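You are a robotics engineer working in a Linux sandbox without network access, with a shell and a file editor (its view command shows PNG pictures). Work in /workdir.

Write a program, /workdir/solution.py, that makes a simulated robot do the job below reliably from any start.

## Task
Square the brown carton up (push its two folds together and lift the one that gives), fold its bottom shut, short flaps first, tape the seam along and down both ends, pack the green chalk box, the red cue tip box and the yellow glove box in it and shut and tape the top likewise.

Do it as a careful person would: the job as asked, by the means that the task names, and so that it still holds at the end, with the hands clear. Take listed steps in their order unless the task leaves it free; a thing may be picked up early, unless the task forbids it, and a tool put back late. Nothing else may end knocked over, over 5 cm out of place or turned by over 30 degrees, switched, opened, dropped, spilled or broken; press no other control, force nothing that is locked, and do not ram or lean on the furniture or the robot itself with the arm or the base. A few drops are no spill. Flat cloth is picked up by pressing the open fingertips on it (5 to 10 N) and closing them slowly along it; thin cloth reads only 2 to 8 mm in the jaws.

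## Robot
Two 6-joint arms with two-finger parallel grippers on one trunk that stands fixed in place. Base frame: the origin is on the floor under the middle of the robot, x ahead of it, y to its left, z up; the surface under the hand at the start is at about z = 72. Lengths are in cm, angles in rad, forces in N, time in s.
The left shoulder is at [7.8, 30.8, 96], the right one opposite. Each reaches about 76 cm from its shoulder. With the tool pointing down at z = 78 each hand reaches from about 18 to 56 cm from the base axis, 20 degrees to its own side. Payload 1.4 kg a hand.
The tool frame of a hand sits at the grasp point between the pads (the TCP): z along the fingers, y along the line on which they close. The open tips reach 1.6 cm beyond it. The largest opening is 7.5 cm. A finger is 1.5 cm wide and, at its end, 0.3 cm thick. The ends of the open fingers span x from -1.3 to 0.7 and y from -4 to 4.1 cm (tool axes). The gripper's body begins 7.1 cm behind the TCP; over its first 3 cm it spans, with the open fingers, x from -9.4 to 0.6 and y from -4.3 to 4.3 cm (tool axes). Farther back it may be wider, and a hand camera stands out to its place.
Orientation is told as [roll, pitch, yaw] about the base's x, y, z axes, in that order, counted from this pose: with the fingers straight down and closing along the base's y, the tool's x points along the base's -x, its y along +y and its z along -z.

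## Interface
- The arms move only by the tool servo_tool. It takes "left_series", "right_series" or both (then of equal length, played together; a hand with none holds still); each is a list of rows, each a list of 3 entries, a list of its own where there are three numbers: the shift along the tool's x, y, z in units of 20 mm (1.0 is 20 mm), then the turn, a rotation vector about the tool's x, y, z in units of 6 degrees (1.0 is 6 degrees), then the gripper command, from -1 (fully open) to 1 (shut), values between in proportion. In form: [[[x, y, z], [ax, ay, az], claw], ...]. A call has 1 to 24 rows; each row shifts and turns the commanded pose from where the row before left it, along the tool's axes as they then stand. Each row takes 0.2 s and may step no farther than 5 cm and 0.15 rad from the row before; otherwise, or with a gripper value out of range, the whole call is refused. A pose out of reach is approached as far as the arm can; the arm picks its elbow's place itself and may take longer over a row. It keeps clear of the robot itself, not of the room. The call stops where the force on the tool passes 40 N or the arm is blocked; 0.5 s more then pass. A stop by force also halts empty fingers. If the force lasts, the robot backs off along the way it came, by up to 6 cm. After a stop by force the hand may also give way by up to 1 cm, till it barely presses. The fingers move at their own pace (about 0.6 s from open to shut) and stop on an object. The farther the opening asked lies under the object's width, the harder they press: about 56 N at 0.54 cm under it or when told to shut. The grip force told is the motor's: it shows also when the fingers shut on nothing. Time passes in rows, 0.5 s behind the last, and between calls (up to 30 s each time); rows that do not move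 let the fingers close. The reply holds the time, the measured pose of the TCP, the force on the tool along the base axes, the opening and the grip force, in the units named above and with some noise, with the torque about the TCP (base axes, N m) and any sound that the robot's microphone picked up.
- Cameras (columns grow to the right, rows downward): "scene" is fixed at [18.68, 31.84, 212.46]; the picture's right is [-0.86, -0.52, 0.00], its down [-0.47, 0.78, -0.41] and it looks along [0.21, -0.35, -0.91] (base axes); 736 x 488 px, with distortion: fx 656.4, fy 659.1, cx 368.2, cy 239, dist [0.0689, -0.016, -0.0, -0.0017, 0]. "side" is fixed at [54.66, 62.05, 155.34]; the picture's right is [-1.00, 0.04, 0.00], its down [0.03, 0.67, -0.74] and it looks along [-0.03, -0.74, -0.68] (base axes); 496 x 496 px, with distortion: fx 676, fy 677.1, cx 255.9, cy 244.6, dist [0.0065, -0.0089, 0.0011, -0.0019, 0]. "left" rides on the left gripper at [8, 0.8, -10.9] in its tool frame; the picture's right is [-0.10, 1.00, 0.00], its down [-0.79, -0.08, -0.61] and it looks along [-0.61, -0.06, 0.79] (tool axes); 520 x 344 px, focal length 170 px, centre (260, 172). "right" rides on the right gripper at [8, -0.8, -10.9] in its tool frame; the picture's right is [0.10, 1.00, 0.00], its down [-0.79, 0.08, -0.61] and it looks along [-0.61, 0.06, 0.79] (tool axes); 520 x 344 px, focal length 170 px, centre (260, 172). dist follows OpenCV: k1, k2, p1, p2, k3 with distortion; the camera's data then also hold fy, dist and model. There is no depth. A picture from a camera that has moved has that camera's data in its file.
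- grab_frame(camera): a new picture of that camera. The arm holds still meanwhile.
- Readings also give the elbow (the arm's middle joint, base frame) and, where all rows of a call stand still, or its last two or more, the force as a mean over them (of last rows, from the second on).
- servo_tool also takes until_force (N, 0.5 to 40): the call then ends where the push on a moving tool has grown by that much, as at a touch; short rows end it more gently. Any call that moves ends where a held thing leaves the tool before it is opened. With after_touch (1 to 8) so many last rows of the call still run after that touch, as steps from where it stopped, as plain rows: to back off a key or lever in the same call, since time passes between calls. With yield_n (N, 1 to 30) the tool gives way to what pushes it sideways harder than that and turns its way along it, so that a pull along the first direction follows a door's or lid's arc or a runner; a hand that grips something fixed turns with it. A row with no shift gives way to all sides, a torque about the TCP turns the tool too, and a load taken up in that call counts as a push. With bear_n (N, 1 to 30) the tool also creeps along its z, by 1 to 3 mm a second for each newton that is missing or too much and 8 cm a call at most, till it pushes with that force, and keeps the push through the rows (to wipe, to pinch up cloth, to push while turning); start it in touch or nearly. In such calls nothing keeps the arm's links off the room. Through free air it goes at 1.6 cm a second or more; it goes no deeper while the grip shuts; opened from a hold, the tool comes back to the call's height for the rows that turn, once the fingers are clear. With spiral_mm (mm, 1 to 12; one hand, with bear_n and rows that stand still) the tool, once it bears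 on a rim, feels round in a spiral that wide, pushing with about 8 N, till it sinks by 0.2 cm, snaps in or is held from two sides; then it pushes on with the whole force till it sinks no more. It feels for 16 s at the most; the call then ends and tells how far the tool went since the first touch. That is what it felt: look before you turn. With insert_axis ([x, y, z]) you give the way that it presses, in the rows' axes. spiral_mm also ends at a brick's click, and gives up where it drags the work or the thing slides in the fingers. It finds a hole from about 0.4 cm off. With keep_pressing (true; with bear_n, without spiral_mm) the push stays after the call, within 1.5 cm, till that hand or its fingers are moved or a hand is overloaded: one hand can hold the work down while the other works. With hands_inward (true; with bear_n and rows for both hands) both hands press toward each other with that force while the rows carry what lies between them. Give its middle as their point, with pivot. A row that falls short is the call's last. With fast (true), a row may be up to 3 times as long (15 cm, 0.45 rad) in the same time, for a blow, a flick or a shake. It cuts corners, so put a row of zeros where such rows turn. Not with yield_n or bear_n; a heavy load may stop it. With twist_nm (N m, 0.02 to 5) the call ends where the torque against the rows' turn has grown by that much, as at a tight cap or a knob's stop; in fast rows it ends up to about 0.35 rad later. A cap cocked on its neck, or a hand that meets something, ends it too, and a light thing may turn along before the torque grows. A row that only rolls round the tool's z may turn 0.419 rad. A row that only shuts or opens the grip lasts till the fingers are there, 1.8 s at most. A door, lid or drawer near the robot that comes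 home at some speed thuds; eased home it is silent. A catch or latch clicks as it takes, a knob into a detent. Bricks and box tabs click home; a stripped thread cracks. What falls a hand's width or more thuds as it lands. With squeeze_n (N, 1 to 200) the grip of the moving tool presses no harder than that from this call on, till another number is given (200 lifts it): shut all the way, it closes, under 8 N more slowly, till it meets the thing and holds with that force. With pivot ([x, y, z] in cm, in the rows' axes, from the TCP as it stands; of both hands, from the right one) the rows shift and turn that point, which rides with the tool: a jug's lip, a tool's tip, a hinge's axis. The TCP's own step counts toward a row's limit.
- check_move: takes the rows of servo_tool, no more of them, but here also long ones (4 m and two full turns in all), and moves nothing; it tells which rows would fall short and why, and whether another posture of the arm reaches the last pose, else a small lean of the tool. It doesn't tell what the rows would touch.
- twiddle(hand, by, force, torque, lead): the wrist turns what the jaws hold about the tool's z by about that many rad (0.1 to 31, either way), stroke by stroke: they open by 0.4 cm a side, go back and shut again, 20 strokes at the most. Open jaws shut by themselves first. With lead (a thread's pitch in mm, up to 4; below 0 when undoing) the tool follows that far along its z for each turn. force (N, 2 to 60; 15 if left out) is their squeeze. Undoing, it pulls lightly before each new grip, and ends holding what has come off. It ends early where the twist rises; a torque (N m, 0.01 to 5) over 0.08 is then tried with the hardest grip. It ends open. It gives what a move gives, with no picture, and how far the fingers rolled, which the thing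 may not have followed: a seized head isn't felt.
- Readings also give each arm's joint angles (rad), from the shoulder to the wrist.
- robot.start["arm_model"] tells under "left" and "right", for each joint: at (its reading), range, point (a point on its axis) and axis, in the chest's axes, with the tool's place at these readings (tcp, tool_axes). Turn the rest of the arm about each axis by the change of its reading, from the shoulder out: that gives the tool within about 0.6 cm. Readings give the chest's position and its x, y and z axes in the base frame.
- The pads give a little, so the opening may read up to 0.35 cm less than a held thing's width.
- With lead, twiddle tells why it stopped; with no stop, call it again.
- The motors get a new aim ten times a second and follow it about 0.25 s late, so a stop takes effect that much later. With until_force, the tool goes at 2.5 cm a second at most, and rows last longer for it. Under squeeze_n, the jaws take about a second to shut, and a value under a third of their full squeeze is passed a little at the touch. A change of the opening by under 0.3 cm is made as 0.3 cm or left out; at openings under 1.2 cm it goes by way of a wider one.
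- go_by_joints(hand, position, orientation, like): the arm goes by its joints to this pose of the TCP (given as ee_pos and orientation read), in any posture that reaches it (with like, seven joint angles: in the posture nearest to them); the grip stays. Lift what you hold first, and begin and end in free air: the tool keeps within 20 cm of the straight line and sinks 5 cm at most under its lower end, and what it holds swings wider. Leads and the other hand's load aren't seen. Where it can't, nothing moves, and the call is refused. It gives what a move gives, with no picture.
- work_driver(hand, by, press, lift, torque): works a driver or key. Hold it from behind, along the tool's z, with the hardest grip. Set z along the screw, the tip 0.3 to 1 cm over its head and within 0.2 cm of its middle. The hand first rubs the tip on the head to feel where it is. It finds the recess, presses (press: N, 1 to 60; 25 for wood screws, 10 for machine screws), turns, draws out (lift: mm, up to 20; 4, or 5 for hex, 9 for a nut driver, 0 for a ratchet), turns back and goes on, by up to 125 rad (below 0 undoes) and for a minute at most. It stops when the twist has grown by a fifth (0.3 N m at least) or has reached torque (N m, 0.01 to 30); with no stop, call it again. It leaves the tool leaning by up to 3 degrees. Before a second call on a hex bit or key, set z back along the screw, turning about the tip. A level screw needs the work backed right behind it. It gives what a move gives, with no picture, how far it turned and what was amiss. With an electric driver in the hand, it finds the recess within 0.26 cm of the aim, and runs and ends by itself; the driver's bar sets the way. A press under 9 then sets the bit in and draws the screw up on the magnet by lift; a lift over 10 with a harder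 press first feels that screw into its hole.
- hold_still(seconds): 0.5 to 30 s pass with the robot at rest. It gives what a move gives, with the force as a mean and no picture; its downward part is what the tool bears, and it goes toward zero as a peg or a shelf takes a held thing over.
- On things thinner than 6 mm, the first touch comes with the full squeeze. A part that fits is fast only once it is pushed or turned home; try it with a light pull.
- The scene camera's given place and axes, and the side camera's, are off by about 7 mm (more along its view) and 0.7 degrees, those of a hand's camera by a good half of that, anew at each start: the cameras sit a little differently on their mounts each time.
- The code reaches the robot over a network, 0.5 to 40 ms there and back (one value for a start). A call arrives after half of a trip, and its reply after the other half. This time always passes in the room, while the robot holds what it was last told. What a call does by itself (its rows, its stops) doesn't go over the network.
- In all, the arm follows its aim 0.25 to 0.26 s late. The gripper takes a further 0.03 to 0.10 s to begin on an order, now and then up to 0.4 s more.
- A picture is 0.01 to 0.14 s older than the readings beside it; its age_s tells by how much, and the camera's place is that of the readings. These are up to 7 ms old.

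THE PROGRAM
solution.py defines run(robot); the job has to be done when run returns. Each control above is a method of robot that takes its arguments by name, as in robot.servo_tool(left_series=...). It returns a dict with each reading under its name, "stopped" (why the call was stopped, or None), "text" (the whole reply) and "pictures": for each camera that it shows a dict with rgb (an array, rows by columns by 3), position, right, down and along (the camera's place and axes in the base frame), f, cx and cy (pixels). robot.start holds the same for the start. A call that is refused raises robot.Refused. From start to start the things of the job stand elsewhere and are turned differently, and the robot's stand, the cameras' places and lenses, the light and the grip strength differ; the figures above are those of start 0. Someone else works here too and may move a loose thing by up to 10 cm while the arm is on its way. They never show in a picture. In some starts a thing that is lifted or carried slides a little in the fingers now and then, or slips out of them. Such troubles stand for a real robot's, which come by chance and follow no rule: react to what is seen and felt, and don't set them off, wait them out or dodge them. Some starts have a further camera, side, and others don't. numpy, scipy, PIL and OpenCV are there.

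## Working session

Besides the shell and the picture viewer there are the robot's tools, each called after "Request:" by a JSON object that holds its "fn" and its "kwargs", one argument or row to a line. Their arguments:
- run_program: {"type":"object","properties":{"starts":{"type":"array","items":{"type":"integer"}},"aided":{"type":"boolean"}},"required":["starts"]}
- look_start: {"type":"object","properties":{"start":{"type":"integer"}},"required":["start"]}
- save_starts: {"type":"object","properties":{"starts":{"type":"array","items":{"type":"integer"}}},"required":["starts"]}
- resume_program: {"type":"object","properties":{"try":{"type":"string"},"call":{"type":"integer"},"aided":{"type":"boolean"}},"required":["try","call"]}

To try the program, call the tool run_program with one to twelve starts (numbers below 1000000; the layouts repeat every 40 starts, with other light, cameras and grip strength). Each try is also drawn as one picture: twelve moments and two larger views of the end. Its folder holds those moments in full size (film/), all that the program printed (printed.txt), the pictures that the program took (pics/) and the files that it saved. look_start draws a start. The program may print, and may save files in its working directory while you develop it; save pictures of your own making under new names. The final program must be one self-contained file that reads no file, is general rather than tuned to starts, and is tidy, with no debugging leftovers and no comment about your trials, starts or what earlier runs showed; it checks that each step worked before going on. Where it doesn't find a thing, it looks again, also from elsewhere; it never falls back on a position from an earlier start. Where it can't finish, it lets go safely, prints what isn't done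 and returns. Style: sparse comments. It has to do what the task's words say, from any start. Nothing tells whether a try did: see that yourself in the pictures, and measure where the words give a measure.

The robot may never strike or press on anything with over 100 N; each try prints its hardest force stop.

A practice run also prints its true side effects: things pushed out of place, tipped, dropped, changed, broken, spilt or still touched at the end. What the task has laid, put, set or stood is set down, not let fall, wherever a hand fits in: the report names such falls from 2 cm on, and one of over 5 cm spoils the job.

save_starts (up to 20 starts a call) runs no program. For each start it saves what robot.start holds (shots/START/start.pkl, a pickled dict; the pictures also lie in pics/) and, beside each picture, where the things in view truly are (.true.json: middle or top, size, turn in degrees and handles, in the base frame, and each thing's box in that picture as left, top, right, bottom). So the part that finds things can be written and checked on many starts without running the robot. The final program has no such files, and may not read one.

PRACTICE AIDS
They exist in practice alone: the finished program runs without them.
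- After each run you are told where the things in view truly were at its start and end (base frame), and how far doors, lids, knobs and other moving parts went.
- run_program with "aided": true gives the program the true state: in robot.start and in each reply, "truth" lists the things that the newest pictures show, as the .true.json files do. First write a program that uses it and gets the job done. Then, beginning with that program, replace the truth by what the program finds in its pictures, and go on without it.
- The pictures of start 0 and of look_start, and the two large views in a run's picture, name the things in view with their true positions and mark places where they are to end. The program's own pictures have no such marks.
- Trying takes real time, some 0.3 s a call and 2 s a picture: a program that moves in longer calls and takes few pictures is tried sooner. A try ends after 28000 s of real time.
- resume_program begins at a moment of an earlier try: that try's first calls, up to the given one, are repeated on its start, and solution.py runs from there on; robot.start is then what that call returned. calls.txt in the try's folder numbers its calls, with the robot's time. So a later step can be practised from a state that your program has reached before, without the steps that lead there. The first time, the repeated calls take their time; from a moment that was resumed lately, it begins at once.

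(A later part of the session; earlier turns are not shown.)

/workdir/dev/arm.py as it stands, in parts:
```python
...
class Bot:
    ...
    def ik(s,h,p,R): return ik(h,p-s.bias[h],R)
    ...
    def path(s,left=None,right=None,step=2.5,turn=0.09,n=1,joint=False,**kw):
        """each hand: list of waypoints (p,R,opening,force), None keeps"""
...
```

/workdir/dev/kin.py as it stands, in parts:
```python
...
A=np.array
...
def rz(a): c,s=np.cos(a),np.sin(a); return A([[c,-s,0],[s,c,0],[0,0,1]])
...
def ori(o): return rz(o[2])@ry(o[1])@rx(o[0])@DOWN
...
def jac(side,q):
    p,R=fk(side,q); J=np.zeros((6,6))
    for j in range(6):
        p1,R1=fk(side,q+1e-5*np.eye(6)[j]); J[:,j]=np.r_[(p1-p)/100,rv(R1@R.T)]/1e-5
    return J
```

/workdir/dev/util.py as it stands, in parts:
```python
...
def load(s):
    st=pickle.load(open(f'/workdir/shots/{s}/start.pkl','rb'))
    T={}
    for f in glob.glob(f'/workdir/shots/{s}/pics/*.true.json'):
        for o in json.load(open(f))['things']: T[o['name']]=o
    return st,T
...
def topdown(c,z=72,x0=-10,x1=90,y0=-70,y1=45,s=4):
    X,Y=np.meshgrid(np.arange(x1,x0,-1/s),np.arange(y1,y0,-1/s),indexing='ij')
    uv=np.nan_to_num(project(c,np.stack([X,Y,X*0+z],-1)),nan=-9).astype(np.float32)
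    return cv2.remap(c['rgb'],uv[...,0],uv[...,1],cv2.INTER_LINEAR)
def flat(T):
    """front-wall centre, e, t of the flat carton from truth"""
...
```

View /workdir/v/a.jpg

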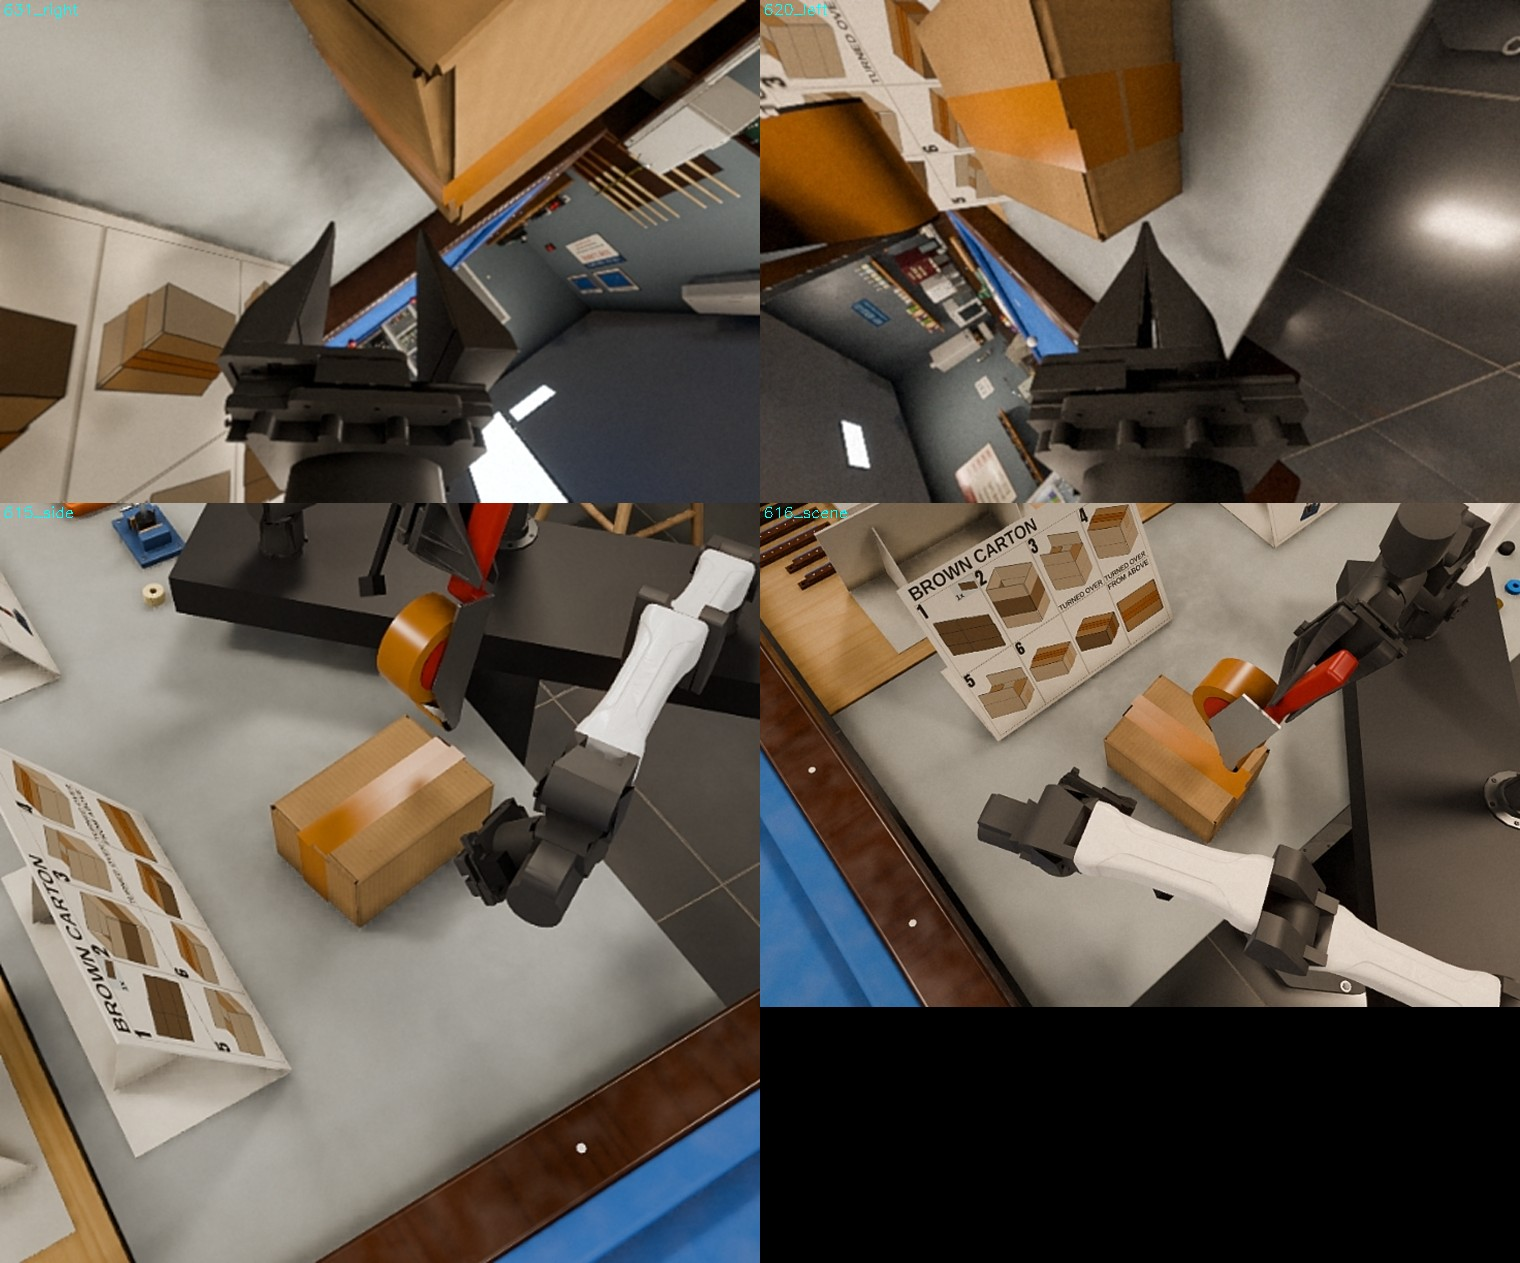

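```bash
cd /workdir
for n in 017 019 030 044 045 051 060 061 064; do echo "#### $n"; sed -n '/^def run/,$p' runs/${n}_start2/solution.py; done
```

```text
#### 017
def run(robot):
    b=Bot(robot)
    c=A([49.1,-1.1,72.]); e=rz(-135*D)@[1,0,0]; t=np.cross(Z,e)
    RL=frame(-Z+0.6*e+0.7*t,x=-t+.15*e); RR=frame(-Z-0.15*e,x=-t)
    far=c-11*e+.4*Z; near=c+26.2*e+.5*Z
    b.goq(left=(tip(far-2*e+2*Z,RL),RL,0),right=(tip(near+2*e+2*Z,RR),RR,0))
    b.touch(up=.3); 
    b.go(left=[b.goal('left')[0]+1.8*e-.1*Z],right=[tip(near,RR)],step=.5);  print(b.low('left'),b.low('right'))
    b.go(left=[None,None,None,5*e-3*Z],right=[None,None,None,-5*e]); b.show('at');print(b.low('left'),b.low('right')); b.snap(cams=('side','right','left'))
    b.mark()
    b.go(left=[None,None,None,21*e-3*Z],right=[None,None,None,-21*e]); b.show('at'); b.snap()
    p=b.goal('right')[0]
    for a in (1,2,3,4,6):
        b.go(right=[p+a*Z],step=.7); b.show(a); b.snap()
        if b.truth['brown carton left wall']['now']>8 or b.last['stopped']: break
    b.mark()
#### 019
def run(robot):
    b=Bot(robot)
    c=A([49.3,-1.0,72.]); e=rz(-135*D)@[1,0,0]; t=np.cross(Z,e)
    RR=frame(-Z-0.15*e,x=-t); B=c+11*e+.4*Z
    def arc(a,r=15,dn=1.6): return tip(B+r*(e*np.cos(a*D)+Z*np.sin(a*D))+.3*e-dn*Z,RR)
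    for a,F in ((18,13),(28,8),(45,5),(60,4),(75,3),(90,2)):
        b.go(right=[arc(a),None,None,-F*e],left=[None,None,None,F*e-3*Z],step=1.5); b.show(a); b.snap()
    b.mark()
    for a in (80,70,60):
        b.go(right=[arc(a),None,None,0*e],step=1.5); b.show(a,['right']); b.snap()
#### 030
def run(robot):
    b=Bot(robot)
    c=A([49.5,-1.0,72.]); e=rz(-135*D)@[1,0,0]; t=np.cross(Z,e)
    B=c+11*e+.4*Z; R=frame(-Z-0.15*e,x=-t)
    def arc(a): return [tip(B+15*(e*np.cos(a*D)+Z*np.sin(a*D))+.3*e-1.8*Z,R),R]
    def wall(a,F):
        d=e*np.cos(a*D)+Z*np.sin(a*D); n=e*np.sin(a*D)-Z*np.cos(a*D)
        return [tip(B+13*d+.5*n,R),R,None,-F*n]
    def lw(): return b.truth['brown carton left wall']['now']
    b.path(right=[arc(x)+[None,0*e] for x in range(80,29,-10)],left=[[None,None,None,0*e]],step=1.5); b.snap('rest')
    RL=frame(-Z+t,x=e); P=c+1*e-11.2*t+.4*Z
    p=b.goal('left')[0]
    b.path(left=[[p-2*e+1*Z],[p-4*e-10*t+6*Z],[tip(P-6*t+5*Z,RL),RL],[tip(P+.8*Z,RL)]])
    b.go(left=[tip(P,RL),RL,None,-10*Z],step=.5); b.show('hold',['left']); b.snap(cams=('side','left'))
    b.path(right=[arc(x)+[None,-3*e] for x in range(40,81,10)],step=1.5); b.mark()
    for top in (120,135,150):
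        b.path(right=[wall(x,3) for x in range(90,top+1,5)],step=1.5); b.show(top); b.snap(f'at{top}')
        b.path(right=[wall(x,0) for x in range(top-5,74,-5)]+[arc(65),arc(55)][:2 if top==120 else 1],step=1.5); b.snap('rest')
    b.mark()
#### 044
def run(robot):
    b=Bot(robot)
    c=A([49.7,-1.1,72.]); e=rz(-135*D)@[1,0,0]; t=np.cross(Z,e)
    B=c+11*e+.4*Z; R=frame(-Z-0.15*e,x=-t)
    def wall(a,F):
        d=e*np.cos(a*D)+Z*np.sin(a*D); n=e*np.sin(a*D)-Z*np.cos(a*D)
        return [tip(B+13*d+.5*n,R),R,None,-F*n]
    b.path(right=[wall(x,3) for x in range(80,136,5)],step=1.5); robot.hold_still(seconds=6)
    b.path(right=[wall(x,0) for x in range(130,74,-5)],step=1.5); b.snap('rest')
    p=b.goal('left')[0]
    b.path(left=[[p+1*Z,None,None,0*Z],[p-5*t+4*Z],[A([34,26,98]),DOWN]],right=[[b.goal('right')[0]+6*Z+2*e]])
    M=c+7.7*Z; R=frame(t-Z,x=t+Z); P=c+10.8*e-9.6*t+7*Z
    travel(b,'right',P-8*R[:,2],R,tube(M,e,t,Z),5); b.go(right=[P]); b.snap(); still(b,c)
    b.go(right=[None,None,0],n=7,squeeze_n=25); b.snap(); b.mark('pinched')
    def hand(m,a,yaw=0,up=0): Q=rz(yaw*D)@rm(-e*a*D); return [m*[1,1,0]+Z*(72+12.55*np.sin(a*D)+7.7*np.cos(a*D)+up)+Q@(P-M),Q@R]
    M1=A([41,-7,0]); mix=lambda k: M+(M1-M)*k
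    b.path(right=[hand(mix(a/120),a,-max(a-40,0)*1.1,max(a-78,0)/8) for a in range(10,91,10)],step=1.2,turn=.06); b.snap()
    t1=rz(-80*D)@t; b.path(right=[hand(M1+2*t1,90,-80,1.5)],step=1.5); b.go(right=hand(M1+2*t1,90,-80,0),step=.5); b.snap('down')
    for k in (0,-2,-4): b.go(right=hand(M1+k*t1,90,-80,0),step=.5); b.snap('drag')
    b.go(right=[None,None,3],n=4,squeeze_n=200); p,R=b.goal('right'); b.path(right=[[p-7*R[:,2]],[p-7*R[:,2]+4*Z]]); b.snap(); b.mark('stood'); assert b.truth['brown carton']['tilt']>88
    if not shorts(b,*rect(b),17.7): return
    b.mark('shorts')
    longs(b,*rect(b),17.7); b.mark('longs')
#### 045
def run(robot):
    b=Bot(robot)
    c=A([49.7,-1.1,72.]); e=rz(-135*D)@[1,0,0]; t=np.cross(Z,e)
    M=c+7.7*Z; R=frame(t-Z,x=t+Z); P=c+10.8*e-9.6*t+7*Z
    def hand(m,a,yaw=0,up=0): Q=rz(yaw*D)@rm(-e*a*D); return [m*[1,1,0]+Z*(72+12.55*np.sin(a*D)+7.7*np.cos(a*D)+up)+Q@(P-M),Q@R]
    M1=A([37,-9,0]); mix=lambda k: M+(M1-M)*k
    b.path(right=[hand(mix(a/120),a,-max(a-40,0)*1.1,max(a-78,0)/8) for a in range(10,91,10)],step=1.2,turn=.06)
    t1=rz(-80*D)@t; b.path(right=[hand(M1+4*t1,90,-80,1.5)],step=1.5); b.go(right=hand(M1+4*t1,90,-80,0),step=.5)
    b.go(right=hand(M1-2*t1,90,-80,0),step=.5)
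    b.go(right=[None,None,3],n=4,squeeze_n=200); p,R=b.goal('right'); b.path(right=[[p-7*R[:,2]],[p-7*R[:,2]+4*Z]]); b.snap()
    m,u,v=rect(b); travel(b,'right',A([36,-32,103]),rz(.5)@DOWN,carton(m,u,v,17.7),0); b.mark('stood')
    fold(b,'right',m,-u,10.9,17.3,135,lambda a:carton(m,u,v,17.7,(0,a)),True,5); b.mark('one')
    assert b.truth['brown carton left bottom flap']['now']>60
    m,u,v=rect(b); fold(b,'left',m,u,10.9,17.3,135,lambda a:carton(m,u,v,17.7,(a,80)),False,5); b.mark('two')
#### 051
def run(robot):
    b=Bot(robot); b.snap()
    m,u,v=rect(b); top=17.7; print(m,u,v)
    shortflaps(b,m,u,top)
    b.mark('shorts')
    for k in ('left','right'): assert b.truth[f'brown carton {k} bottom flap']['now']>84
    m,u,v=rect(b)
    fold(b,'left',m,v,7.4,top,90,lambda a:carton(m,u,v,top,(90,90),(a,0)),False,7)
    b.mark('one')
    assert b.truth[f'brown carton front bottom flap']['now']>28
    m,u,v=rect(b)
    fold(b,'right',m,-v,7.4,top,90,lambda a:carton(m,u,v,top,(90,90),(35,a)),False,7)
    b.mark('two')
#### 060
def run(robot):
    b=Bot(robot); b.snap(); cl0=tent(b)
    m,u,v=rect(b); top=18.1; cl=np.vstack([closed(m,u,v,17.7),cl0]); tree=cKDTree(cl0)
    P=m+8.7*Z-2*u; best={}; u,v=v,u
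    wall=np.vstack([sheet(P+g*7.8*u+k*Z,16*v,16*Z,1.5) for g in(1,-1) for k in (3,)])
    for h,g in S.items():
        C=cone(-g*u,leans=(30,40,50,60),rolls=16); Pp=P+g*u*10.4-C@[-.1,0,1.6]; B=body(h,Pp,C)[2]; C=C[(tree.query(B)[0]-RAD).min(1)>2.5]
        best[h]=rate(h,[P+g*u*k+z*Z for k,z in ((10.4,0),(8.8,0),(8.8,9))],C,[wall]*3)
    RL,RR,sc,info=pair(best['left'],best['right']); R=dict(left=RL,right=RR); print(sc,info,RL[:,2],RR[:,2])
    def at(h,out,up=0,F=0): g=S[h]; return [tip(P+g*u*(7.8+out)+up*Z,R[h],-g*u),R[h],0,-g*u*F]
    for h in S: assert not travel(b,h,*at(h,2.5)[:2],cl,0)['stopped']
    b.go(**{h:at(h,.5) for h in S},step=1); b.go(**{h:at(h,0,0,7) for h in S},step=.5); b.snap('sq'); b.show()
    b.mark('squeezed')
    for up in (2,4,6,9): b.go(**{h:at(h,0,up,7) for h in S},step=.5); b.snap(str(up))
    b.show(); b.go(**{h:at(h,0,9,4) for h in S},n=6); b.snap('4N'); b.mark()
#### 061
def run(robot):
    b=Bot(robot); u=rz(154*D)@[1,0,0]; v=np.cross(u,Z); G={h:b.goal(h) for h in S}
    def go(s,z,F=6,**k):
        b.go(**{h:[G[h][0]+s*u+(z-17.7)*Z,None,0,-S[h]*v*F] for h in S},**k); b.snap(f'{s},{z}')
        T=b.truth; print('    ',[T['brown carton '+k]['centre'] for k in ('left wall','left top flap','right wall','right top flap') if T['brown carton '+k]['t']==b.last['t']],b.pose('left')[0][2],b.pose('right')[0][2])
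    go(-2,21.5,step=1); go(-2,21.5,n=8); go(0,17,step=.6); go(4,13,step=.6); go(4,9.2,step=.5); go(2,9,step=.5); b.show()
    b.go(**{h:[b.goal(h)[0]+S[h]*v*3,None,0,0*Z] for h in S},step=.7); b.snap('free',('side','scene')); b.mark()
#### 064
def run(robot):
    b=Bot(robot); b.snap(); m,u,v=rect(b); print(m,u,v)
    cl=np.vstack([carton(m,u,v,10.3),tent(b)])
    for name,spot,cross in (('red cue tip box',(-3.1,.8),0),('yellow glove box',(0,3.8),1)):
        for k in range(4):
            c,a,size=boxpose(b,name); top=c+size[2]/2*Z; to=A([50,21,top[2]]); n=np.linalg.norm(to-top)
            if n<2.5: break
            if n>15: to=A([58,14,top[2]])
            slide(b,'left',top,to,cl); b.snap('slid'); print(to,b.truth[name]['centre'],b.truth[name]['yaw'])
            if not __debug__: b.truth[name]['centre']=to-size[2]/2*Z
        assert n<2.5
        pack(b,'left',name,m,u,v,spot,cross,cl); m,u,v=rect(b)
    b.mark('packed')
    m1=A([42,-7,72.]); h=shift(b,m,u,m1,rz(150*D)@[1,0,0],10.3,cl); m,u,v=rect(b); print(m,u); b.mark('shifted')
    if not __debug__: m=m1
    shortflaps(b,m,u,10.3); b.mark('shorts')
```

```bash
cd /workdir; cat dev/ba.py; ls shots/2 shots/2/pics; python3 - <<'E'
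import sys; sys.path.insert(0,'dev')
from util import *
st,T=load(2)
print([k for k in st]); print({k:(v if k!='rgb' else v.shape) for k,v in st['pictures']['scene'].items()})
for k,o in T.items(): print(k,{a:b for a,b in o.items() if a not in('name','box')})
E
```

```text
import sys; sys.path.insert(0,'/workdir/dev')
from util import *
from kin import *
from scipy.sparse import coo_matrix
from scipy.sparse.csgraph import connected_components
np.set_printoptions(precision=2,suppress=True,linewidth=190)
D=np.pi/180
def torques(h,q):
    def U(q):
        p,R,sh,el,wr,W=fk(h,q,True)
        return 9.81*(1.47*(sh[2]+el[2])/2+0.98*(el[2]+wr[2])/2+0.47*wr[2]+0.4*W[2]+0.75*(W+R@[0.8,0,6])[2])/100
    return A([(U(q+1e-4*e)-U(q))/1e-4 for e in np.eye(6)])
class Data:
    def __init__(s,run):
        s.F=F=sorted(glob.glob(run+'/c*_right.pkl'))+sorted(glob.glob(run+'/c*_left.pkl'))
        s.Ds=Ds=[pickle.load(open(f,'rb')) for f in F]; s.N=len(Ds); s.h=[f.split('_')[-1][:-4] for f in F]
        s.C0=A([d['pic']['position'] for d in Ds]); s.R0=A([rm(rv(np.column_stack([d['pic'][k] for k in('right','down','along')]))) for d in Ds])
        s.f=A([d['pic']['f'] for d in Ds]); s.cc=A([259.5,171.5])
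        s.mount={}
        for h in set(s.h):
            I=[i for i in range(s.N) if s.h[i]==h]; P=[(A(Ds[i]['read'][h+'_ee_pos']),ori(Ds[i]['read'][h+'_orientation'])) for i in I]
            s.mount[h]=(np.mean([R.T@(s.C0[i]-p) for i,(p,R) in zip(I,P)],0),Rot.from_matrix([R.T@s.R0[i] for i,(p,R) in zip(I,P)]).mean().as_matrix())
        s.q=[]
        for i,h in enumerate(s.h):
            cp,cR=s.mount[h]; R=s.R0[i]@cR.T; s.q.append(ik(h,s.C0[i]-R@cp,R)[0])
        s.q=A(s.q); s.tau=A([torques(h,q) for h,q in zip(s.h,s.q)])
        try: s.K=pickle.load(open(run+'/kp.pkl','rb'))
        except FileNotFoundError:
            sift=cv2.SIFT_create(4000,contrastThreshold=0.012); s.K=[]
            for d in Ds:
                g=cv2.resize(cv2.cvtColor(d['pic']['rgb'],7),None,fx=2,fy=2,interpolation=cv2.INTER_CUBIC); m=np.full(g.shape,255,np.uint8); m[280:,220:820]=0
                k,de=sift.detectAndCompute(g,m); s.K.append(((A([x.pt for x in k])+.25)/2-.5,np.sqrt(de/de.sum(1,keepdims=True)),A([x.size/2 for x in k])))
            pickle.dump(s.K,open(run+'/kp.pkl','wb'))
    def rays(s,i,R): v=np.c_[(s.K[i][0]-s.cc)/s.f[i],np.ones(len(s.K[i][0]))]@R[i].T; return v/np.linalg.norm(v,axis=1,keepdims=True)
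    def tracks(s,C,R,tol):
        base=np.cumsum([0]+[len(k[0]) for k in s.K]); V=[s.rays(i,R) for i in range(s.N)]; E=[]
        for i in range(s.N):
            for j in range(i):
                S=s.K[i][1]@s.K[j][1].T; a=S.argmax(1); t=np.partition(S,-2,1)
                ok=(S.argmax(0)[a]==np.arange(len(a)))&(2-2*t[:,-1]<0.64*(2-2*t[:,-2]))&(s.K[i][2]<8)
                m=np.nonzero(ok)[0]; n=a[m]; d=unit(C[i]-C[j]); na,nb=np.cross(d,V[i][m]),np.cross(d,V[j][n])
                r=(na*V[j][n]).sum(1)/np.sqrt((na**2).sum(1)+(nb**2).sum(1))*170; ok=abs(r)<tol
                if ok.sum()>=8: E+=list(zip(base[i]+m[ok],base[j]+n[ok]))
        E=A(E); n,lab=connected_components(coo_matrix((np.ones(len(E)),E.T),(base[-1],)*2),directed=False)
        cam=np.repeat(np.arange(s.N),np.diff(base)); cnt=np.bincount(lab); uv=np.vstack([k[0] for k in s.K]); V=np.vstack(V)
        keep=np.nonzero(cnt[lab]>=3)[0]; s.I,s.uv,V=cam[keep],uv[keep],V[keep]; s.T=np.unique(lab[keep],return_inverse=True)[1]
        M=np.eye(3)-V[:,:,None]*V[:,None]; H=np.zeros((s.T.max()+1,3,3)); g=np.zeros((len(H),3)); np.add.at(H,s.T,M); np.add.at(g,s.T,np.einsum('nij,nj->ni',M,C[s.I]))
        s.P=np.linalg.solve(H+1e-6*np.eye(3),g[...,None])[...,0]; r,z=s.res(C,R)[:2]
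        bad=np.zeros(len(H),bool); bad[s.T[(z<8)|(z>200)|(np.linalg.norm(r,axis=1)>4*tol)]]=1; ok=~bad[s.T]
        s.I,s.uv=s.I[ok],s.uv[ok]; s.P=s.P[~bad]; s.T=np.unique(s.T[ok],return_inverse=True)[1]
    def res(s,C,R):
        d=s.P[s.T]-C[s.I]; y=np.einsum('nji,nj->ni',R[s.I],d); z=y[:,2]; f=s.f[s.I]
        J=np.zeros((len(z),2,3)); J[:,0,0]=J[:,1,1]=f/z; J[:,:,2]=-y[:,:2]*(f/z/z)[:,None]; J=J@R[s.I].transpose(0,2,1)
        return y[:,:2]*(f/z)[:,None]+s.cc-s.uv,z,J,np.concatenate([-J,np.cross(d[:,None],J)*-1],2)
    def solve(s,cams,x,sig,its=8,sc=0.4):
        for it in range(its):
            C,R=cams(x); G=np.zeros((s.N*6,len(x)))
            for k in range(len(x)):
                y=x.copy(); y[k]+=1e-4; C1,R1=cams(y); G[:,k]=np.c_[C1-C,rv(R1@R.transpose(0,2,1))].ravel()/1e-4
            r,z,Jp,Jc=s.res(C,R); c=sc*max(1,8*0.5**it); w=np.sqrt(1/(1+(r**2).sum(1)/c**2))/0.3
            r,Jp,Jc=r*w[:,None],Jp*w[:,None,None],Jc*w[:,None,None]; n=len(s.P)
            Hp=np.zeros((n,3,3)); gp=np.zeros((n,3)); np.add.at(Hp,s.T,Jp.transpose(0,2,1)@Jp); np.add.at(gp,s.T,np.einsum('nij,ni->nj',Jp,r))
            Hc=np.zeros((s.N,6,6)); gc=np.zeros((s.N,6)); np.add.at(Hc,s.I,Jc.transpose(0,2,1)@Jc); np.add.at(gc,s.I,np.einsum('nij,ni->nj',Jc,r))
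            W=np.zeros((n,s.N,6,3)); np.add.at(W,(s.T,s.I),Jc.transpose(0,2,1)@Jp); W=W.reshape(n,-1,3); Hi=np.linalg.inv(Hp+1e-4*np.eye(3)); Y=W@Hi
            S=-Y.transpose(1,0,2).reshape(6*s.N,-1)@W.transpose(1,0,2).reshape(6*s.N,-1).T
            for i in range(s.N): S[6*i:6*i+6,6*i:6*i+6]+=Hc[i]
            g=gc.ravel()-np.einsum('nij,nj->i',Y,gp); H=G.T@S@G+np.diag(1/sig**2)
            dx=-np.linalg.solve(H,G.T@g+x/sig**2); x=x+dx; s.P=s.P-np.einsum('nij,nj->ni',Hi,gp+np.einsum('nij,i->nj',W,G@dx))
        s.err=np.linalg.norm(s.res(*cams(x))[0],axis=1); s.sd=np.sqrt(np.diag(np.linalg.inv(H))); return x
if __name__=='__main__':
    run=sys.argv[1]; d=Data(run); S=pickle.load(open(run+'/sfm.pkl','rb')); d.tracks(A([s['C'] for s in S]),A([s['R'] for s in S]),1.0); P0=d.P.copy()
    print(len(d.P),'tracks',np.bincount(d.I))
    def model(x):
        C=[];R=[]
        for i,h in enumerate(d.h):
            y=x[:24] if h=='right' else x[24:48]; dq=y[:6]+y[12:18]*d.tau[i]+y[18:24]*np.tanh(d.tau[i]/0.03)+(x[48+6*i:54+6*i] if len(x)>48 else 0)
            p,Rt=fk(h,d.q[i]+D*dq); C.append(p+Rt@(d.mount[h][0]+y[6:9])); R.append(Rt@rm(D*y[9:12])@d.mount[h][1])
        return A(C),A(R)
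    x=np.zeros(48)
    for k,pl in ((1e-4,1e-4),(1,1e-4),(1,1)):
        sig=np.tile(np.r_[[3]*6,[.3]*3,[.5]*3,[k]*6,[pl]*6],2); x=d.solve(model,x,sig,12 if k<1 else 6)
        if k<1: d.tracks(*model(x),1.5); x=d.solve(model,x,sig); print(len(d.P),'tracks',np.bincount(d.I))
        print('med',np.median(d.err),np.percentile(d.err,80))
        for y,e in ((x[:24],d.sd[:24]),(x[24:],d.sd[24:])): print('  ',y[:6],y[6:12],y[12:18],y[18:]); print('   sd',e[:6],e[6:12],e[12:18],e[18:])
    x=np.r_[x[:12],np.zeros(12),x[24:36],np.zeros(12),np.zeros(6*d.N)]; sig=np.r_[np.tile(np.r_[[3]*6,[.3]*3,[.5]*3,[1e-4]*12],2),[.4]*(6*d.N)]
    x=d.solve(model,x,sig,7); print('free',np.median(d.err),np.percentile(d.err,80),x[:12],x[24:36])
    for i in range(d.N):
        if (d.I==i).sum()>60: print(d.h[i][0],d.q[i],d.tau[i][1:],x[48+6*i:54+6*i],(d.I==i).sum())
shots/2:
pics
start.pkl

shots/2/pics:
000_left.json
000_left.png
000_left.true.json
000_right.json
000_right.png
000_right.true.json
000_scene.json
000_scene.png
000_scene.true.json
000_side.json
000_side.png
000_side.true.json
['stopped', 'text', 't', 'left_ee_pos', 'left_orientation', 'left_force', 'left_moment', 'left_opening', 'left_grip_force', 'left_joint angles', 'left_elbow', 'right_ee_pos', 'right_orientation', 'right_force', 'right_moment', 'right_opening', 'right_grip_force', 'right_joint angles', 'right_elbow', 'chest position', 'chest axes', 'pictures', 'arm_model']
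{'position': array([ 46.25,  34.49, 165.58]), 'right': array([-0.9952, -0.0978,  0.    ]), 'down': array([-0.0889,  0.9044, -0.4173]), 'along': array([ 0.0408, -0.4153, -0.9088]), 'f': 549.3, 'cx': 368.2, 'cy': 239.0, 'fy': 551.5, 'dist': array([ 0.0689, -0.016 , -0.    , -0.0017,  0.    ]), 'model': 'radial', 'age_s': 0.084, 'rgb': (488, 736, 3)}
brown carton {'centre': [49.1, -1.1, 72.2], 'size': [22.0, 10.1, 0.4], 'yaw': -135.0, 'tilt': 0, 'foot_top_z': [72.0, 72.3]}
green chalk box {'centre': [50.1, 25.5, 73.4], 'size': [10.5, 5.4, 2.8], 'yaw': 30.0, 'tilt': 0, 'foot_top_z': [72.0, 74.8]}
brown carton inside {'top': [46.0, 2.1, 79.8], 'size': [20.8, 13.8], 'yaw': -135.0}
red cue tip box {'centre': [65.9, 17.1, 73.5], 'size': [9.0, 5.0, 3.0], 'yaw': -142.0, 'tilt': 0, 'foot_top_z': [72.0, 75.0]}
yellow glove box {'centre': [70.9, 5.9, 73.7], 'size': [12.0, 5.6, 3.4], 'yaw': -83.0, 'tilt': 0, 'foot_top_z': [72.0, 75.4]}
brown carton back bottom flap {'centre': [32.3, -5.4, 73.1], 'handles': [[27.6, -5.8, 73.1]], 'moves': 'turns', 'axis': [-0.71, -0.71, 0.0], 'pivot': [35.0, -8.1, 73.1], 'now': 0.0, 'shut_open': [90.0, 0.0]}
brown carton left bottom flap {'centre': [45.6, 7.4, 72.8], 'handles': [[41.8, 7.8, 72.9]], 'moves': 'turns', 'axis': [-0.71, -0.71, 0.03], 'pivot': [48.3, 4.7, 72.8], 'now': 0.0, 'shut_open': [90.0, 0.0]}
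brown carton right bottom flap {'centre': [30.1, -8.1, 72.4], 'handles': [[29.6, -4.3, 72.4]], 'moves': 'turns', 'axis': [0.71, 0.71, -0.03], 'pivot': [32.8, -10.8, 72.4], 'now': -0.0, 'shut_open': [90.0, 0.0]}
brown carton front bottom flap {'centre': [42.9, 5.2, 72.2], 'handles': [[43.3, 9.8, 72.2]], 'moves': 'turns', 'axis': [0.71, 0.71, 0.0], 'pivot': [45.6, 2.5, 72.2], 'now': 0.0, 'shut_open': [90.0, 0.0]}
brown carton back wall {'centre': [38.5, -11.7, 73.1], 'moves': 'turns', 'axis': [-0.71, 0.71, 0.0], 'pivot': [30.8, -19.4, 72.9], 'now': 178.0, 'shut_open': [90.0, 0.0]}
red tape gun {'centre': [19.7, -24.6, 74.9], 'size': [30.7, 12.5, 5.8], 'yaw': -45.0, 'tilt': 0, 'foot_top_z': [72.0, 77.8], 'handles': [[11.9, -19.2, 74.9]]}
brown carton left wall {'centre': [51.6, 1.4, 72.8], 'moves': 'turns', 'axis': [-0.71, 0.71, 0.0], 'pivot': [46.3, -3.9, 72.9], 'now': 2.0, 'shut_open': [90.0, 0.0]}
brown carton back top flap {'centre': [44.8, -17.9, 73.1], 'handles': [[46.9, -20.0, 73.1]], 'moves': 'turns', 'axis': [0.71, 0.71, 0.0], 'pivot': [42.1, -15.2, 73.1], 'now': 0.0, 'shut_open': [90.0, 0.0]}
brown carton front top flap {'centre': [55.4, -7.3, 72.2], 'handles': [[57.5, -9.4, 72.2]], 'moves': 'turns', 'axis': [-0.71, -0.71, 0.0], 'pivot': [52.7, -4.6, 72.2], 'now': 0.0, 'shut_open': [90.0, 0.0]}
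brown carton left top flap {'centre': [57.6, -4.6, 72.8], 'handles': [[59.7, -6.7, 72.8]], 'moves': 'turns', 'axis': [0.71, 0.71, -0.03], 'pivot': [54.9, -1.9, 72.8], 'now': 0.0, 'shut_open': [90.0, 0.0]}
```

```bash
cd /workdir; cat > dev/layouts.py <<'E'
import sys; sys.path.insert(0,'/workdir/dev')
from util import *
ims=[]
for s in range(int(sys.argv[1]),int(sys.argv[2])):
    st,T=load(s); im=np.ascontiguousarray(topdown(st['pictures']['scene'],x0=0,x1=100,y0=-75,y1=45,s=3.2)[...,::-1])
    px=lambda p:(int((45-p[1])*3.2),int((100-p[0])*3.2))
    for y in (30,-30): cv2.circle(im,px((6,y)),int(52*3.2),(0,255,0),1)
    cv2.putText(im,str(s),(3,16),0,.6,(255,255,0),2); ims.append(im)
cv2.imwrite('v/a.jpg',np.vstack([np.hstack(ims[i:i+5]) for i in range(0,len(ims),5)]),[1,88])
E
python3 dev/layouts.py 0 20
```

```text
(no output)
```

View /workdir/v/a.jpg

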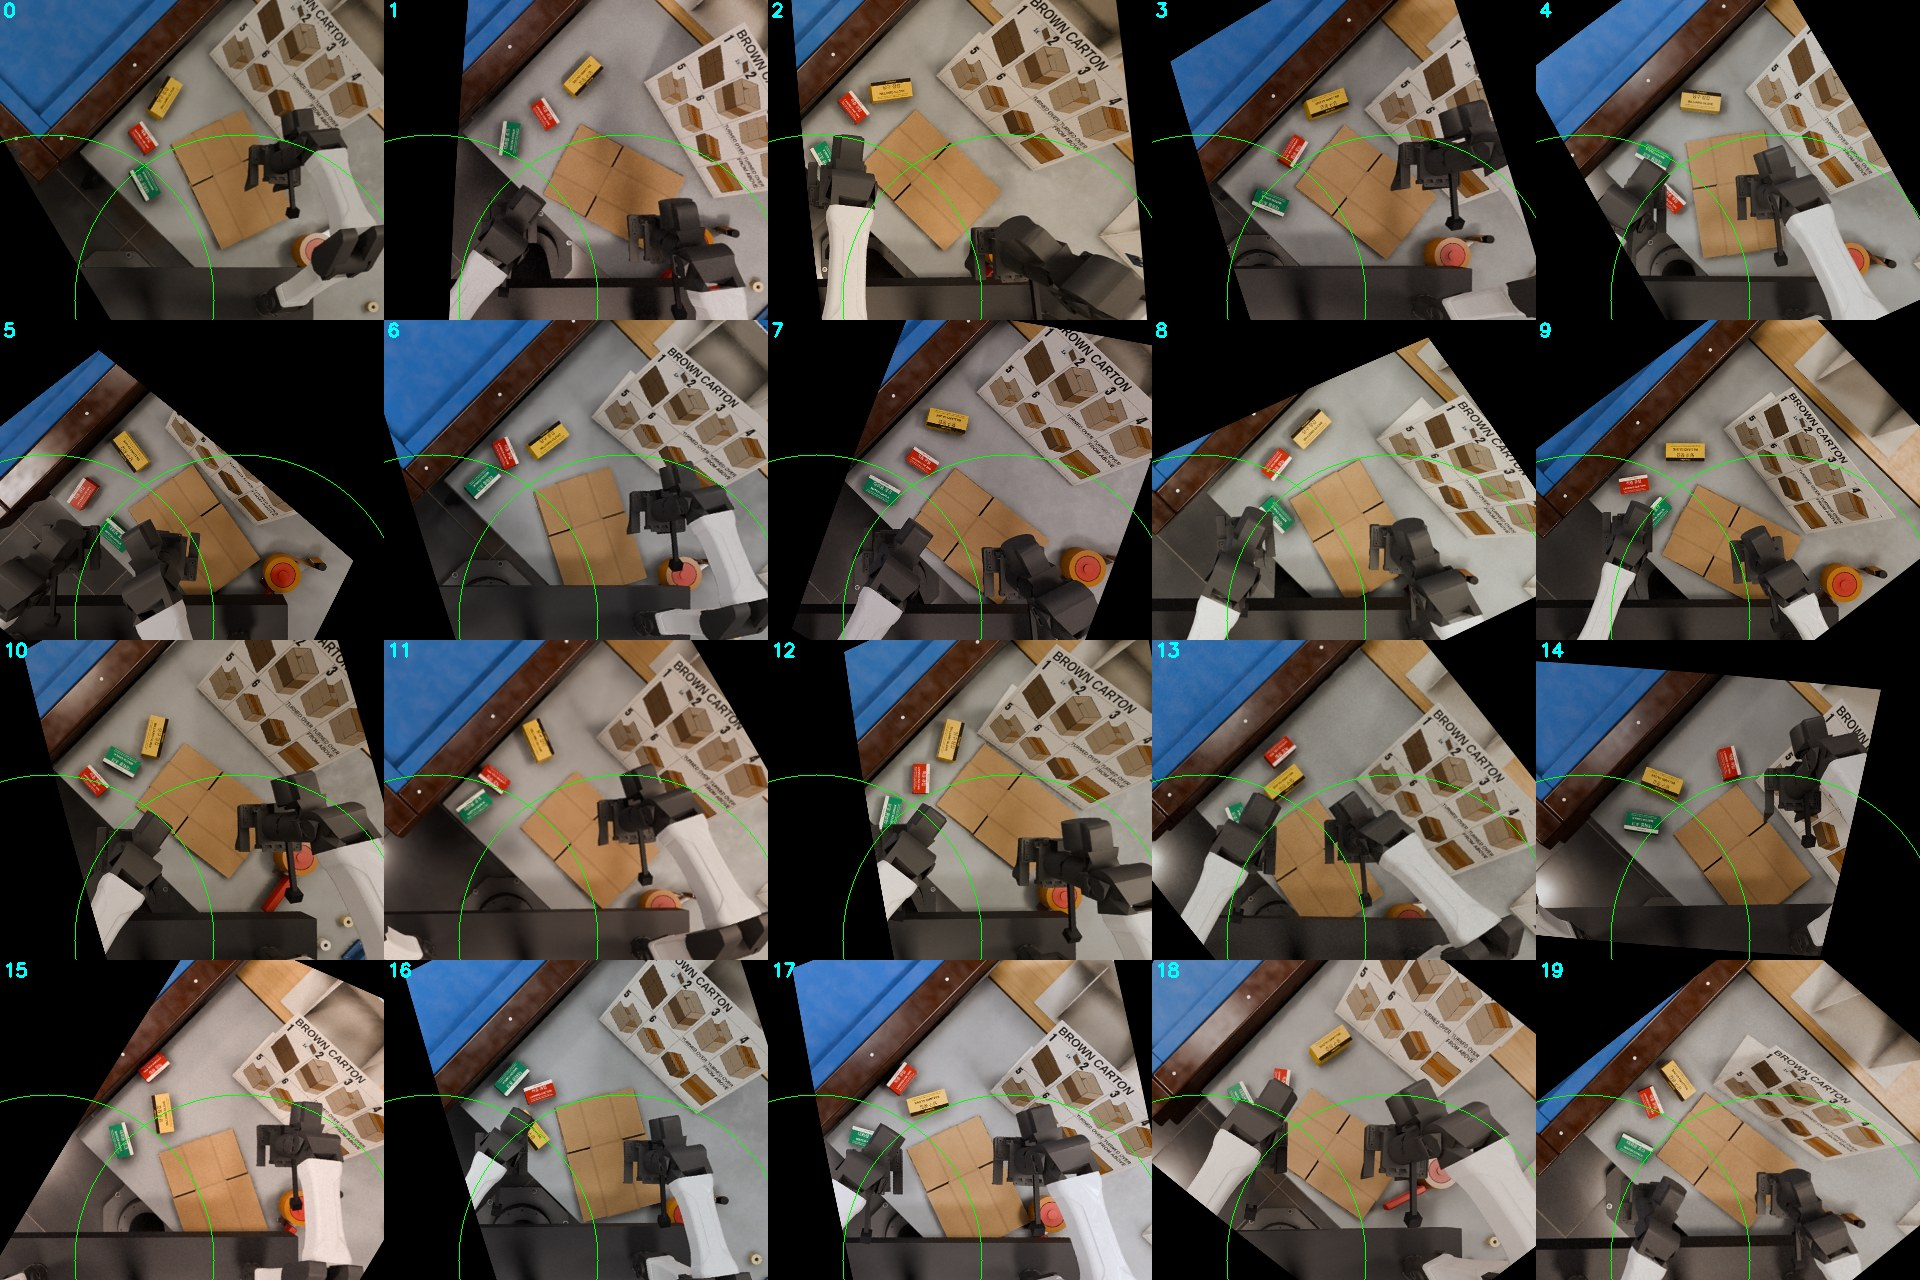

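```bash
cd /workdir; cat > /tmp/a.py <<'E'
import pickle,glob,sys
sys.path.insert(0,'/workdir/dev')
from arm import *
import os
X=[];Y=[]
for f in sorted(glob.glob('runs/0[456]*_start2/*_side.pkl')):
    d=pickle.load(open(f,'rb')); r=d['read']
    k=f"state/{r['t']}_{r['left_ee_pos'][0]}_{r['right_ee_pos'][0]}_{r['right_ee_pos'][1]}.pkl"
    if not os.path.exists(k): continue
    S=pickle.load(open(k,'rb'))
    for h in HANDS:
        q=ik(h,A(r[h+'_ee_pos']),ori(r[h+'_orientation']))[0]
        tau=-jac(h,q).T@np.r_[r[h+'_force'],r[h+'_moment']]
        X.append(tau); Y.append(S['qc'][h]-q)
X=A(X);Y=A(Y); print(len(X))
for j in range(6):
    M=np.c_[X[:,j],np.ones(len(X))]; w=np.ones(len(X))
    for it in range(10):
        c=np.linalg.lstsq(M*w[:,None],Y[:,j]*w,rcond=None)[0]; e=Y[:,j]-M@c; w=1/np.sqrt(1+(e/(.2*D))**2)
    print(j,'KP %.1f'%(1/c[0]),'off %.2f'%(c[1]/D),'res',np.percentile(abs(e)/D,[50,80,95]),'spread',Y[:,j].std()/D)
from util import *
for s in range(40):
    st,T=load(s); c=st['pictures']['scene']; g=T.get('red tape gun')
    m,e,t=flat(T); 
    roll=A(g['centre'])+rz(g['yaw']*D)@[3,.9,0] if g else None
    print(s,c['position'].round(),'f',round(c['f']),'tilt',round(np.degrees(np.arccos(-c['along'][2]))),'near',(m+26*e)[:2].round(),'far',(m-11*e)[:2].round(),'roll',None if g is None else (roll[:2].round(),g['yaw']),'L',A(st['left_ee_pos']).round(),'R',A(st['right_ee_pos']).round())
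E
python3 /tmp/a.py
```

```text
514
0 KP 96.6 off 0.03 res [0.33 0.69 1.1 ] spread 7.643885201993245
1 KP 87.8 off 0.33 res [0.97 1.76 3.04] spread 4.167739189196558
2 KP 86.3 off 0.19 res [0.48 0.95 1.66] spread 5.183546578315807
3 KP 48.4 off -0.21 res [ 1.98  4.02 10.83] spread 6.794900080084883
4 KP 23.8 off -0.05 res [0.88 1.73 3.51] spread 8.534012126203702
5 KP 16.8 off 0.15 res [0.54 1.28 2.96] spread 4.626442827180214
0 [ 19.  32. 212.] f 656 tilt 24 near [ 27. -34.] far [ 60. -18.] roll (array([ 21., -49.]), -21.0) L [37. 46. 93.] R [ 38. -25.  93.]
1 [ 52.   2. 169.] f 481 tilt 15 near [ 33. -42.] far [51. -9.] roll (array([ 25., -48.]), -46.0) L [33.  6. 93.] R [ 29. -26.  96.]
2 [ 46.  34. 166.] f 549 tilt 25 near [ 31. -19.] far [57.  7.] roll (array([ 22., -26.]), -45.0) L [39. 26. 93.] R [ 26.  -6. 101.]
3 [ 29.  32. 172.] f 656 tilt 25 near [ 27. -35.] far [50. -6.] roll (array([ 18., -44.]), -37.0) L [29. 42. 96.] R [ 37. -20.  95.]
4 [ 38.   1. 169.] f 570 tilt 10 near [ 22. -20.] far [ 58. -14.] roll (array([ 20., -50.]), -64.0) L [32.  9. 97.] R [ 35. -19.  93.]
5 [ 56. -24. 164.] f 591 tilt 20 near [ 17. -27.] far [47. -6.] roll (array([ 21., -43.]), -48.0) L [32.  9. 93.] R [ 31. -13.  96.]
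6 [ 27.  37. 214.] f 656 tilt 23 near [ 14. -26.] far [ 49. -14.] roll (array([ 19., -46.]), -41.0) L [36. 48. 93.] R [ 31. -24.  97.]
7 [ 52.  13. 169.] f 592 tilt 18 near [ 23. -35.] far [46. -5.] roll (array([ 25., -50.]), -53.0) L [32.  8. 93.] R [ 29. -17.  98.]
8 [ 63.   5. 167.] f 569 tilt 17 near [ 17. -26.] far [49. -7.] roll (array([ 18., -38.]), -53.0) L [37. 14. 93.] R [ 34. -20.  93.]
9 [ 60.  14. 202.] f 656 tilt 13 near [ 22. -32.] far [39.  0.] roll (array([ 19., -49.]), -46.0) L [36. 16. 93.] R [ 30. -15.  99.]
10 [ 44.  13. 164.] f 516 tilt 19 near [ 34. -34.] far [57. -4.] roll (array([ 31., -45.]), -37.0) L [32.  9. 93.] R [ 36. -22.  95.]
11 [ 31.  16. 181.] f 391 tilt 10 near [ 24. -34.] far [50. -7.] roll (array([ 15., -40.]), -45.0) L [35. 49. 93.] R [ 35. -19.  95.]
12 [ 43.  11. 163.] f 549 tilt 22 near [ 34. -45.] far [ 58. -16.] roll (array([ 19., -45.]), -40.0) L [33.  5. 93.] R [ 30. -25.  97.]
13 [ 28.  14. 175.] f 466 tilt 14 near [ 15. -16.] far [46.  5.] roll (array([ 14., -32.]), -23.0) L [ 29.  16. 100.] R [32. -9. 93.]
14 [ 14.  11. 180.] f 656 tilt 16 near [ 17. -29.] far [46. -7.] roll (array([  8., -39.]), -60.0) L [35. 48. 95.] R [ 37. -22.  93.]
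15 [ 44.  -2. 183.] f 560 tilt 12 near [  8. -28.] far [ 43. -16.] roll (array([ 22., -48.]), -40.0) L [30. 41. 99.] R [ 38. -34.  93.]
16 [ 35.   9. 201.] f 656 tilt 15 near [ 18. -28.] far [ 54. -20.] roll (array([ 18., -45.]), -40.0) L [32.  9. 96.] R [ 30. -26.  98.]
17 [ 38.   2. 175.] f 517 tilt 12 near [ 14. -24.] far [47. -8.] roll (array([ 22., -39.]), -36.0) L [32. 10. 96.] R [ 33. -21.  99.]
18 [ 22.  12. 165.] f 488 tilt 20 near [ 29. -29.] far [50.  2.] roll (array([ 33., -43.]), -64.0) L [31. 12. 98.] R [ 29. -16. 100.]
19 [ 74.  21. 196.] f 656 tilt 20 near [ 25. -30.] far [48. -1.] roll (array([ 16., -42.]), -53.0) L [31. 12. 96.] R [ 34. -20.  97.]
20 [ 54.  -4. 166.] f 646 tilt 6 near [ 27. -28.] far [54. -3.] roll (array([ 14., -36.]), -51.0) L [35. 18. 93.] R [ 30. -14.  97.]
21 [ 21.  28. 198.] f 656 tilt 22 near [ 36. -33.] far [56. -2.] roll (array([ 21., -37.]), -41.0) L [37. 14. 93.] R [ 30. -14.  99.]
22 [ 42.  28. 204.] f 610 tilt 18 near [ 30. -31.] far [54. -3.] roll (array([ 23., -35.]), -23.0) L [32. 10. 95.] R [ 30. -14.  98.]
23 [ 36.   1. 175.] f 496 tilt 5 near [ 32. -29.] far [46.  5.] roll (array([ 27., -42.]), -64.0) L [29. 17. 98.] R [ 32. -10.  93.]
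24 [ 43.  21. 170.] f 497 tilt 17 near [ 27. -14.] far [61.  1.] roll (array([ 21., -30.]), -70.0) L [34. 20. 98.] R [ 31. -12.  98.]
25 [ 45.  15. 168.] f 542 tilt 11 near [ 17. -11.] far [51.  3.] roll (array([ 24., -39.]), -40.0) L [ 30.  15. 101.] R [ 37. -14.  93.]
26 [ 26.   3. 171.] f 479 tilt 9 near [ 16. -20.] far [46.  2.] roll (array([ 20., -41.]), -57.0) L [ 29.  18. 102.] R [ 31. -11.  98.]
27 [ 44.  16. 162.] f 526 tilt 21 near [ 20. -29.] far [ 52. -10.] roll (array([ 18., -37.]), -41.0) L [33.  8. 93.] R [ 34. -20.  96.]
28 [ 33.   4. 175.] f 467 tilt 3 near [ 12. -25.] far [39.  1.] roll (array([ 17., -45.]), -22.0) L [37. 13. 93.] R [ 30. -15.  97.]
29 [ 18.   7. 173.] f 636 tilt 16 near [ 18. -13.] far [52.  1.] roll (array([ 23., -31.]), -50.0) L [34. 21. 98.] R [ 32. -10.  93.]
30 [ 61.   2. 166.] f 544 tilt 13 near [ 16. -20.] far [50. -7.] roll (array([ 11., -39.]), -43.0) L [31. 14. 96.] R [ 30. -15. 102.]
31 [ 26.   9. 184.] f 601 tilt 12 near [ 14. -28.] far [43. -4.] roll (array([ 16., -40.]), -60.0) L [35. 49. 93.] R [ 30. -14. 100.]
32 [ 36.  19. 180.] f 615 tilt 18 near [ 27. -29.] far [49.  1.] roll (array([ 20., -40.]), -69.0) L [27. 45. 99.] R [ 31. -12.  97.]
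33 [ 56.  17. 170.] f 506 tilt 22 near [ 19. -29.] far [48. -7.] roll (array([ 20., -40.]), -43.0) L [32.  8. 93.] R [ 33. -21.  93.]
34 [ 44.  19. 181.] f 656 tilt 21 near [ 17. -39.] far [ 50. -22.] roll (array([ 28., -55.]), -33.0) L [39. 41. 92.] R [ 36. -38.  95.]
35 [ 18.  31. 200.] f 656 tilt 23 near [ 20. -30.] far [46. -4.] roll (array([ 12., -37.]), -45.0) L [32.  9. 93.] R [ 30. -15.  97.]
36 [ 39.   7. 171.] f 544 tilt 20 near [ 19. -35.] far [ 49. -13.] roll (array([ 22., -53.]), -60.0) L [27.  3. 93.] R [ 28. -28. 101.]
37 [ 42.  37. 172.] f 572 tilt 24 near [ 33. -26.] far [51.  7.] roll (array([ 22., -30.]), -33.0) L [24. 48. 99.] R [ 37. -13.  93.]
38 [ 23.  -1. 170.] f 392 tilt 10 near [ 19. -24.] far [39.  7.] roll (array([ 22., -34.]), -36.0) L [37. 15. 93.] R [ 26.  -9. 100.]
39 [ 64.  24. 170.] f 518 tilt 19 near [ 26. -11.] far [58.  7.] roll (array([ 19., -31.]), -61.0) L [29. 16. 99.] R [32. -8. 96.]
```

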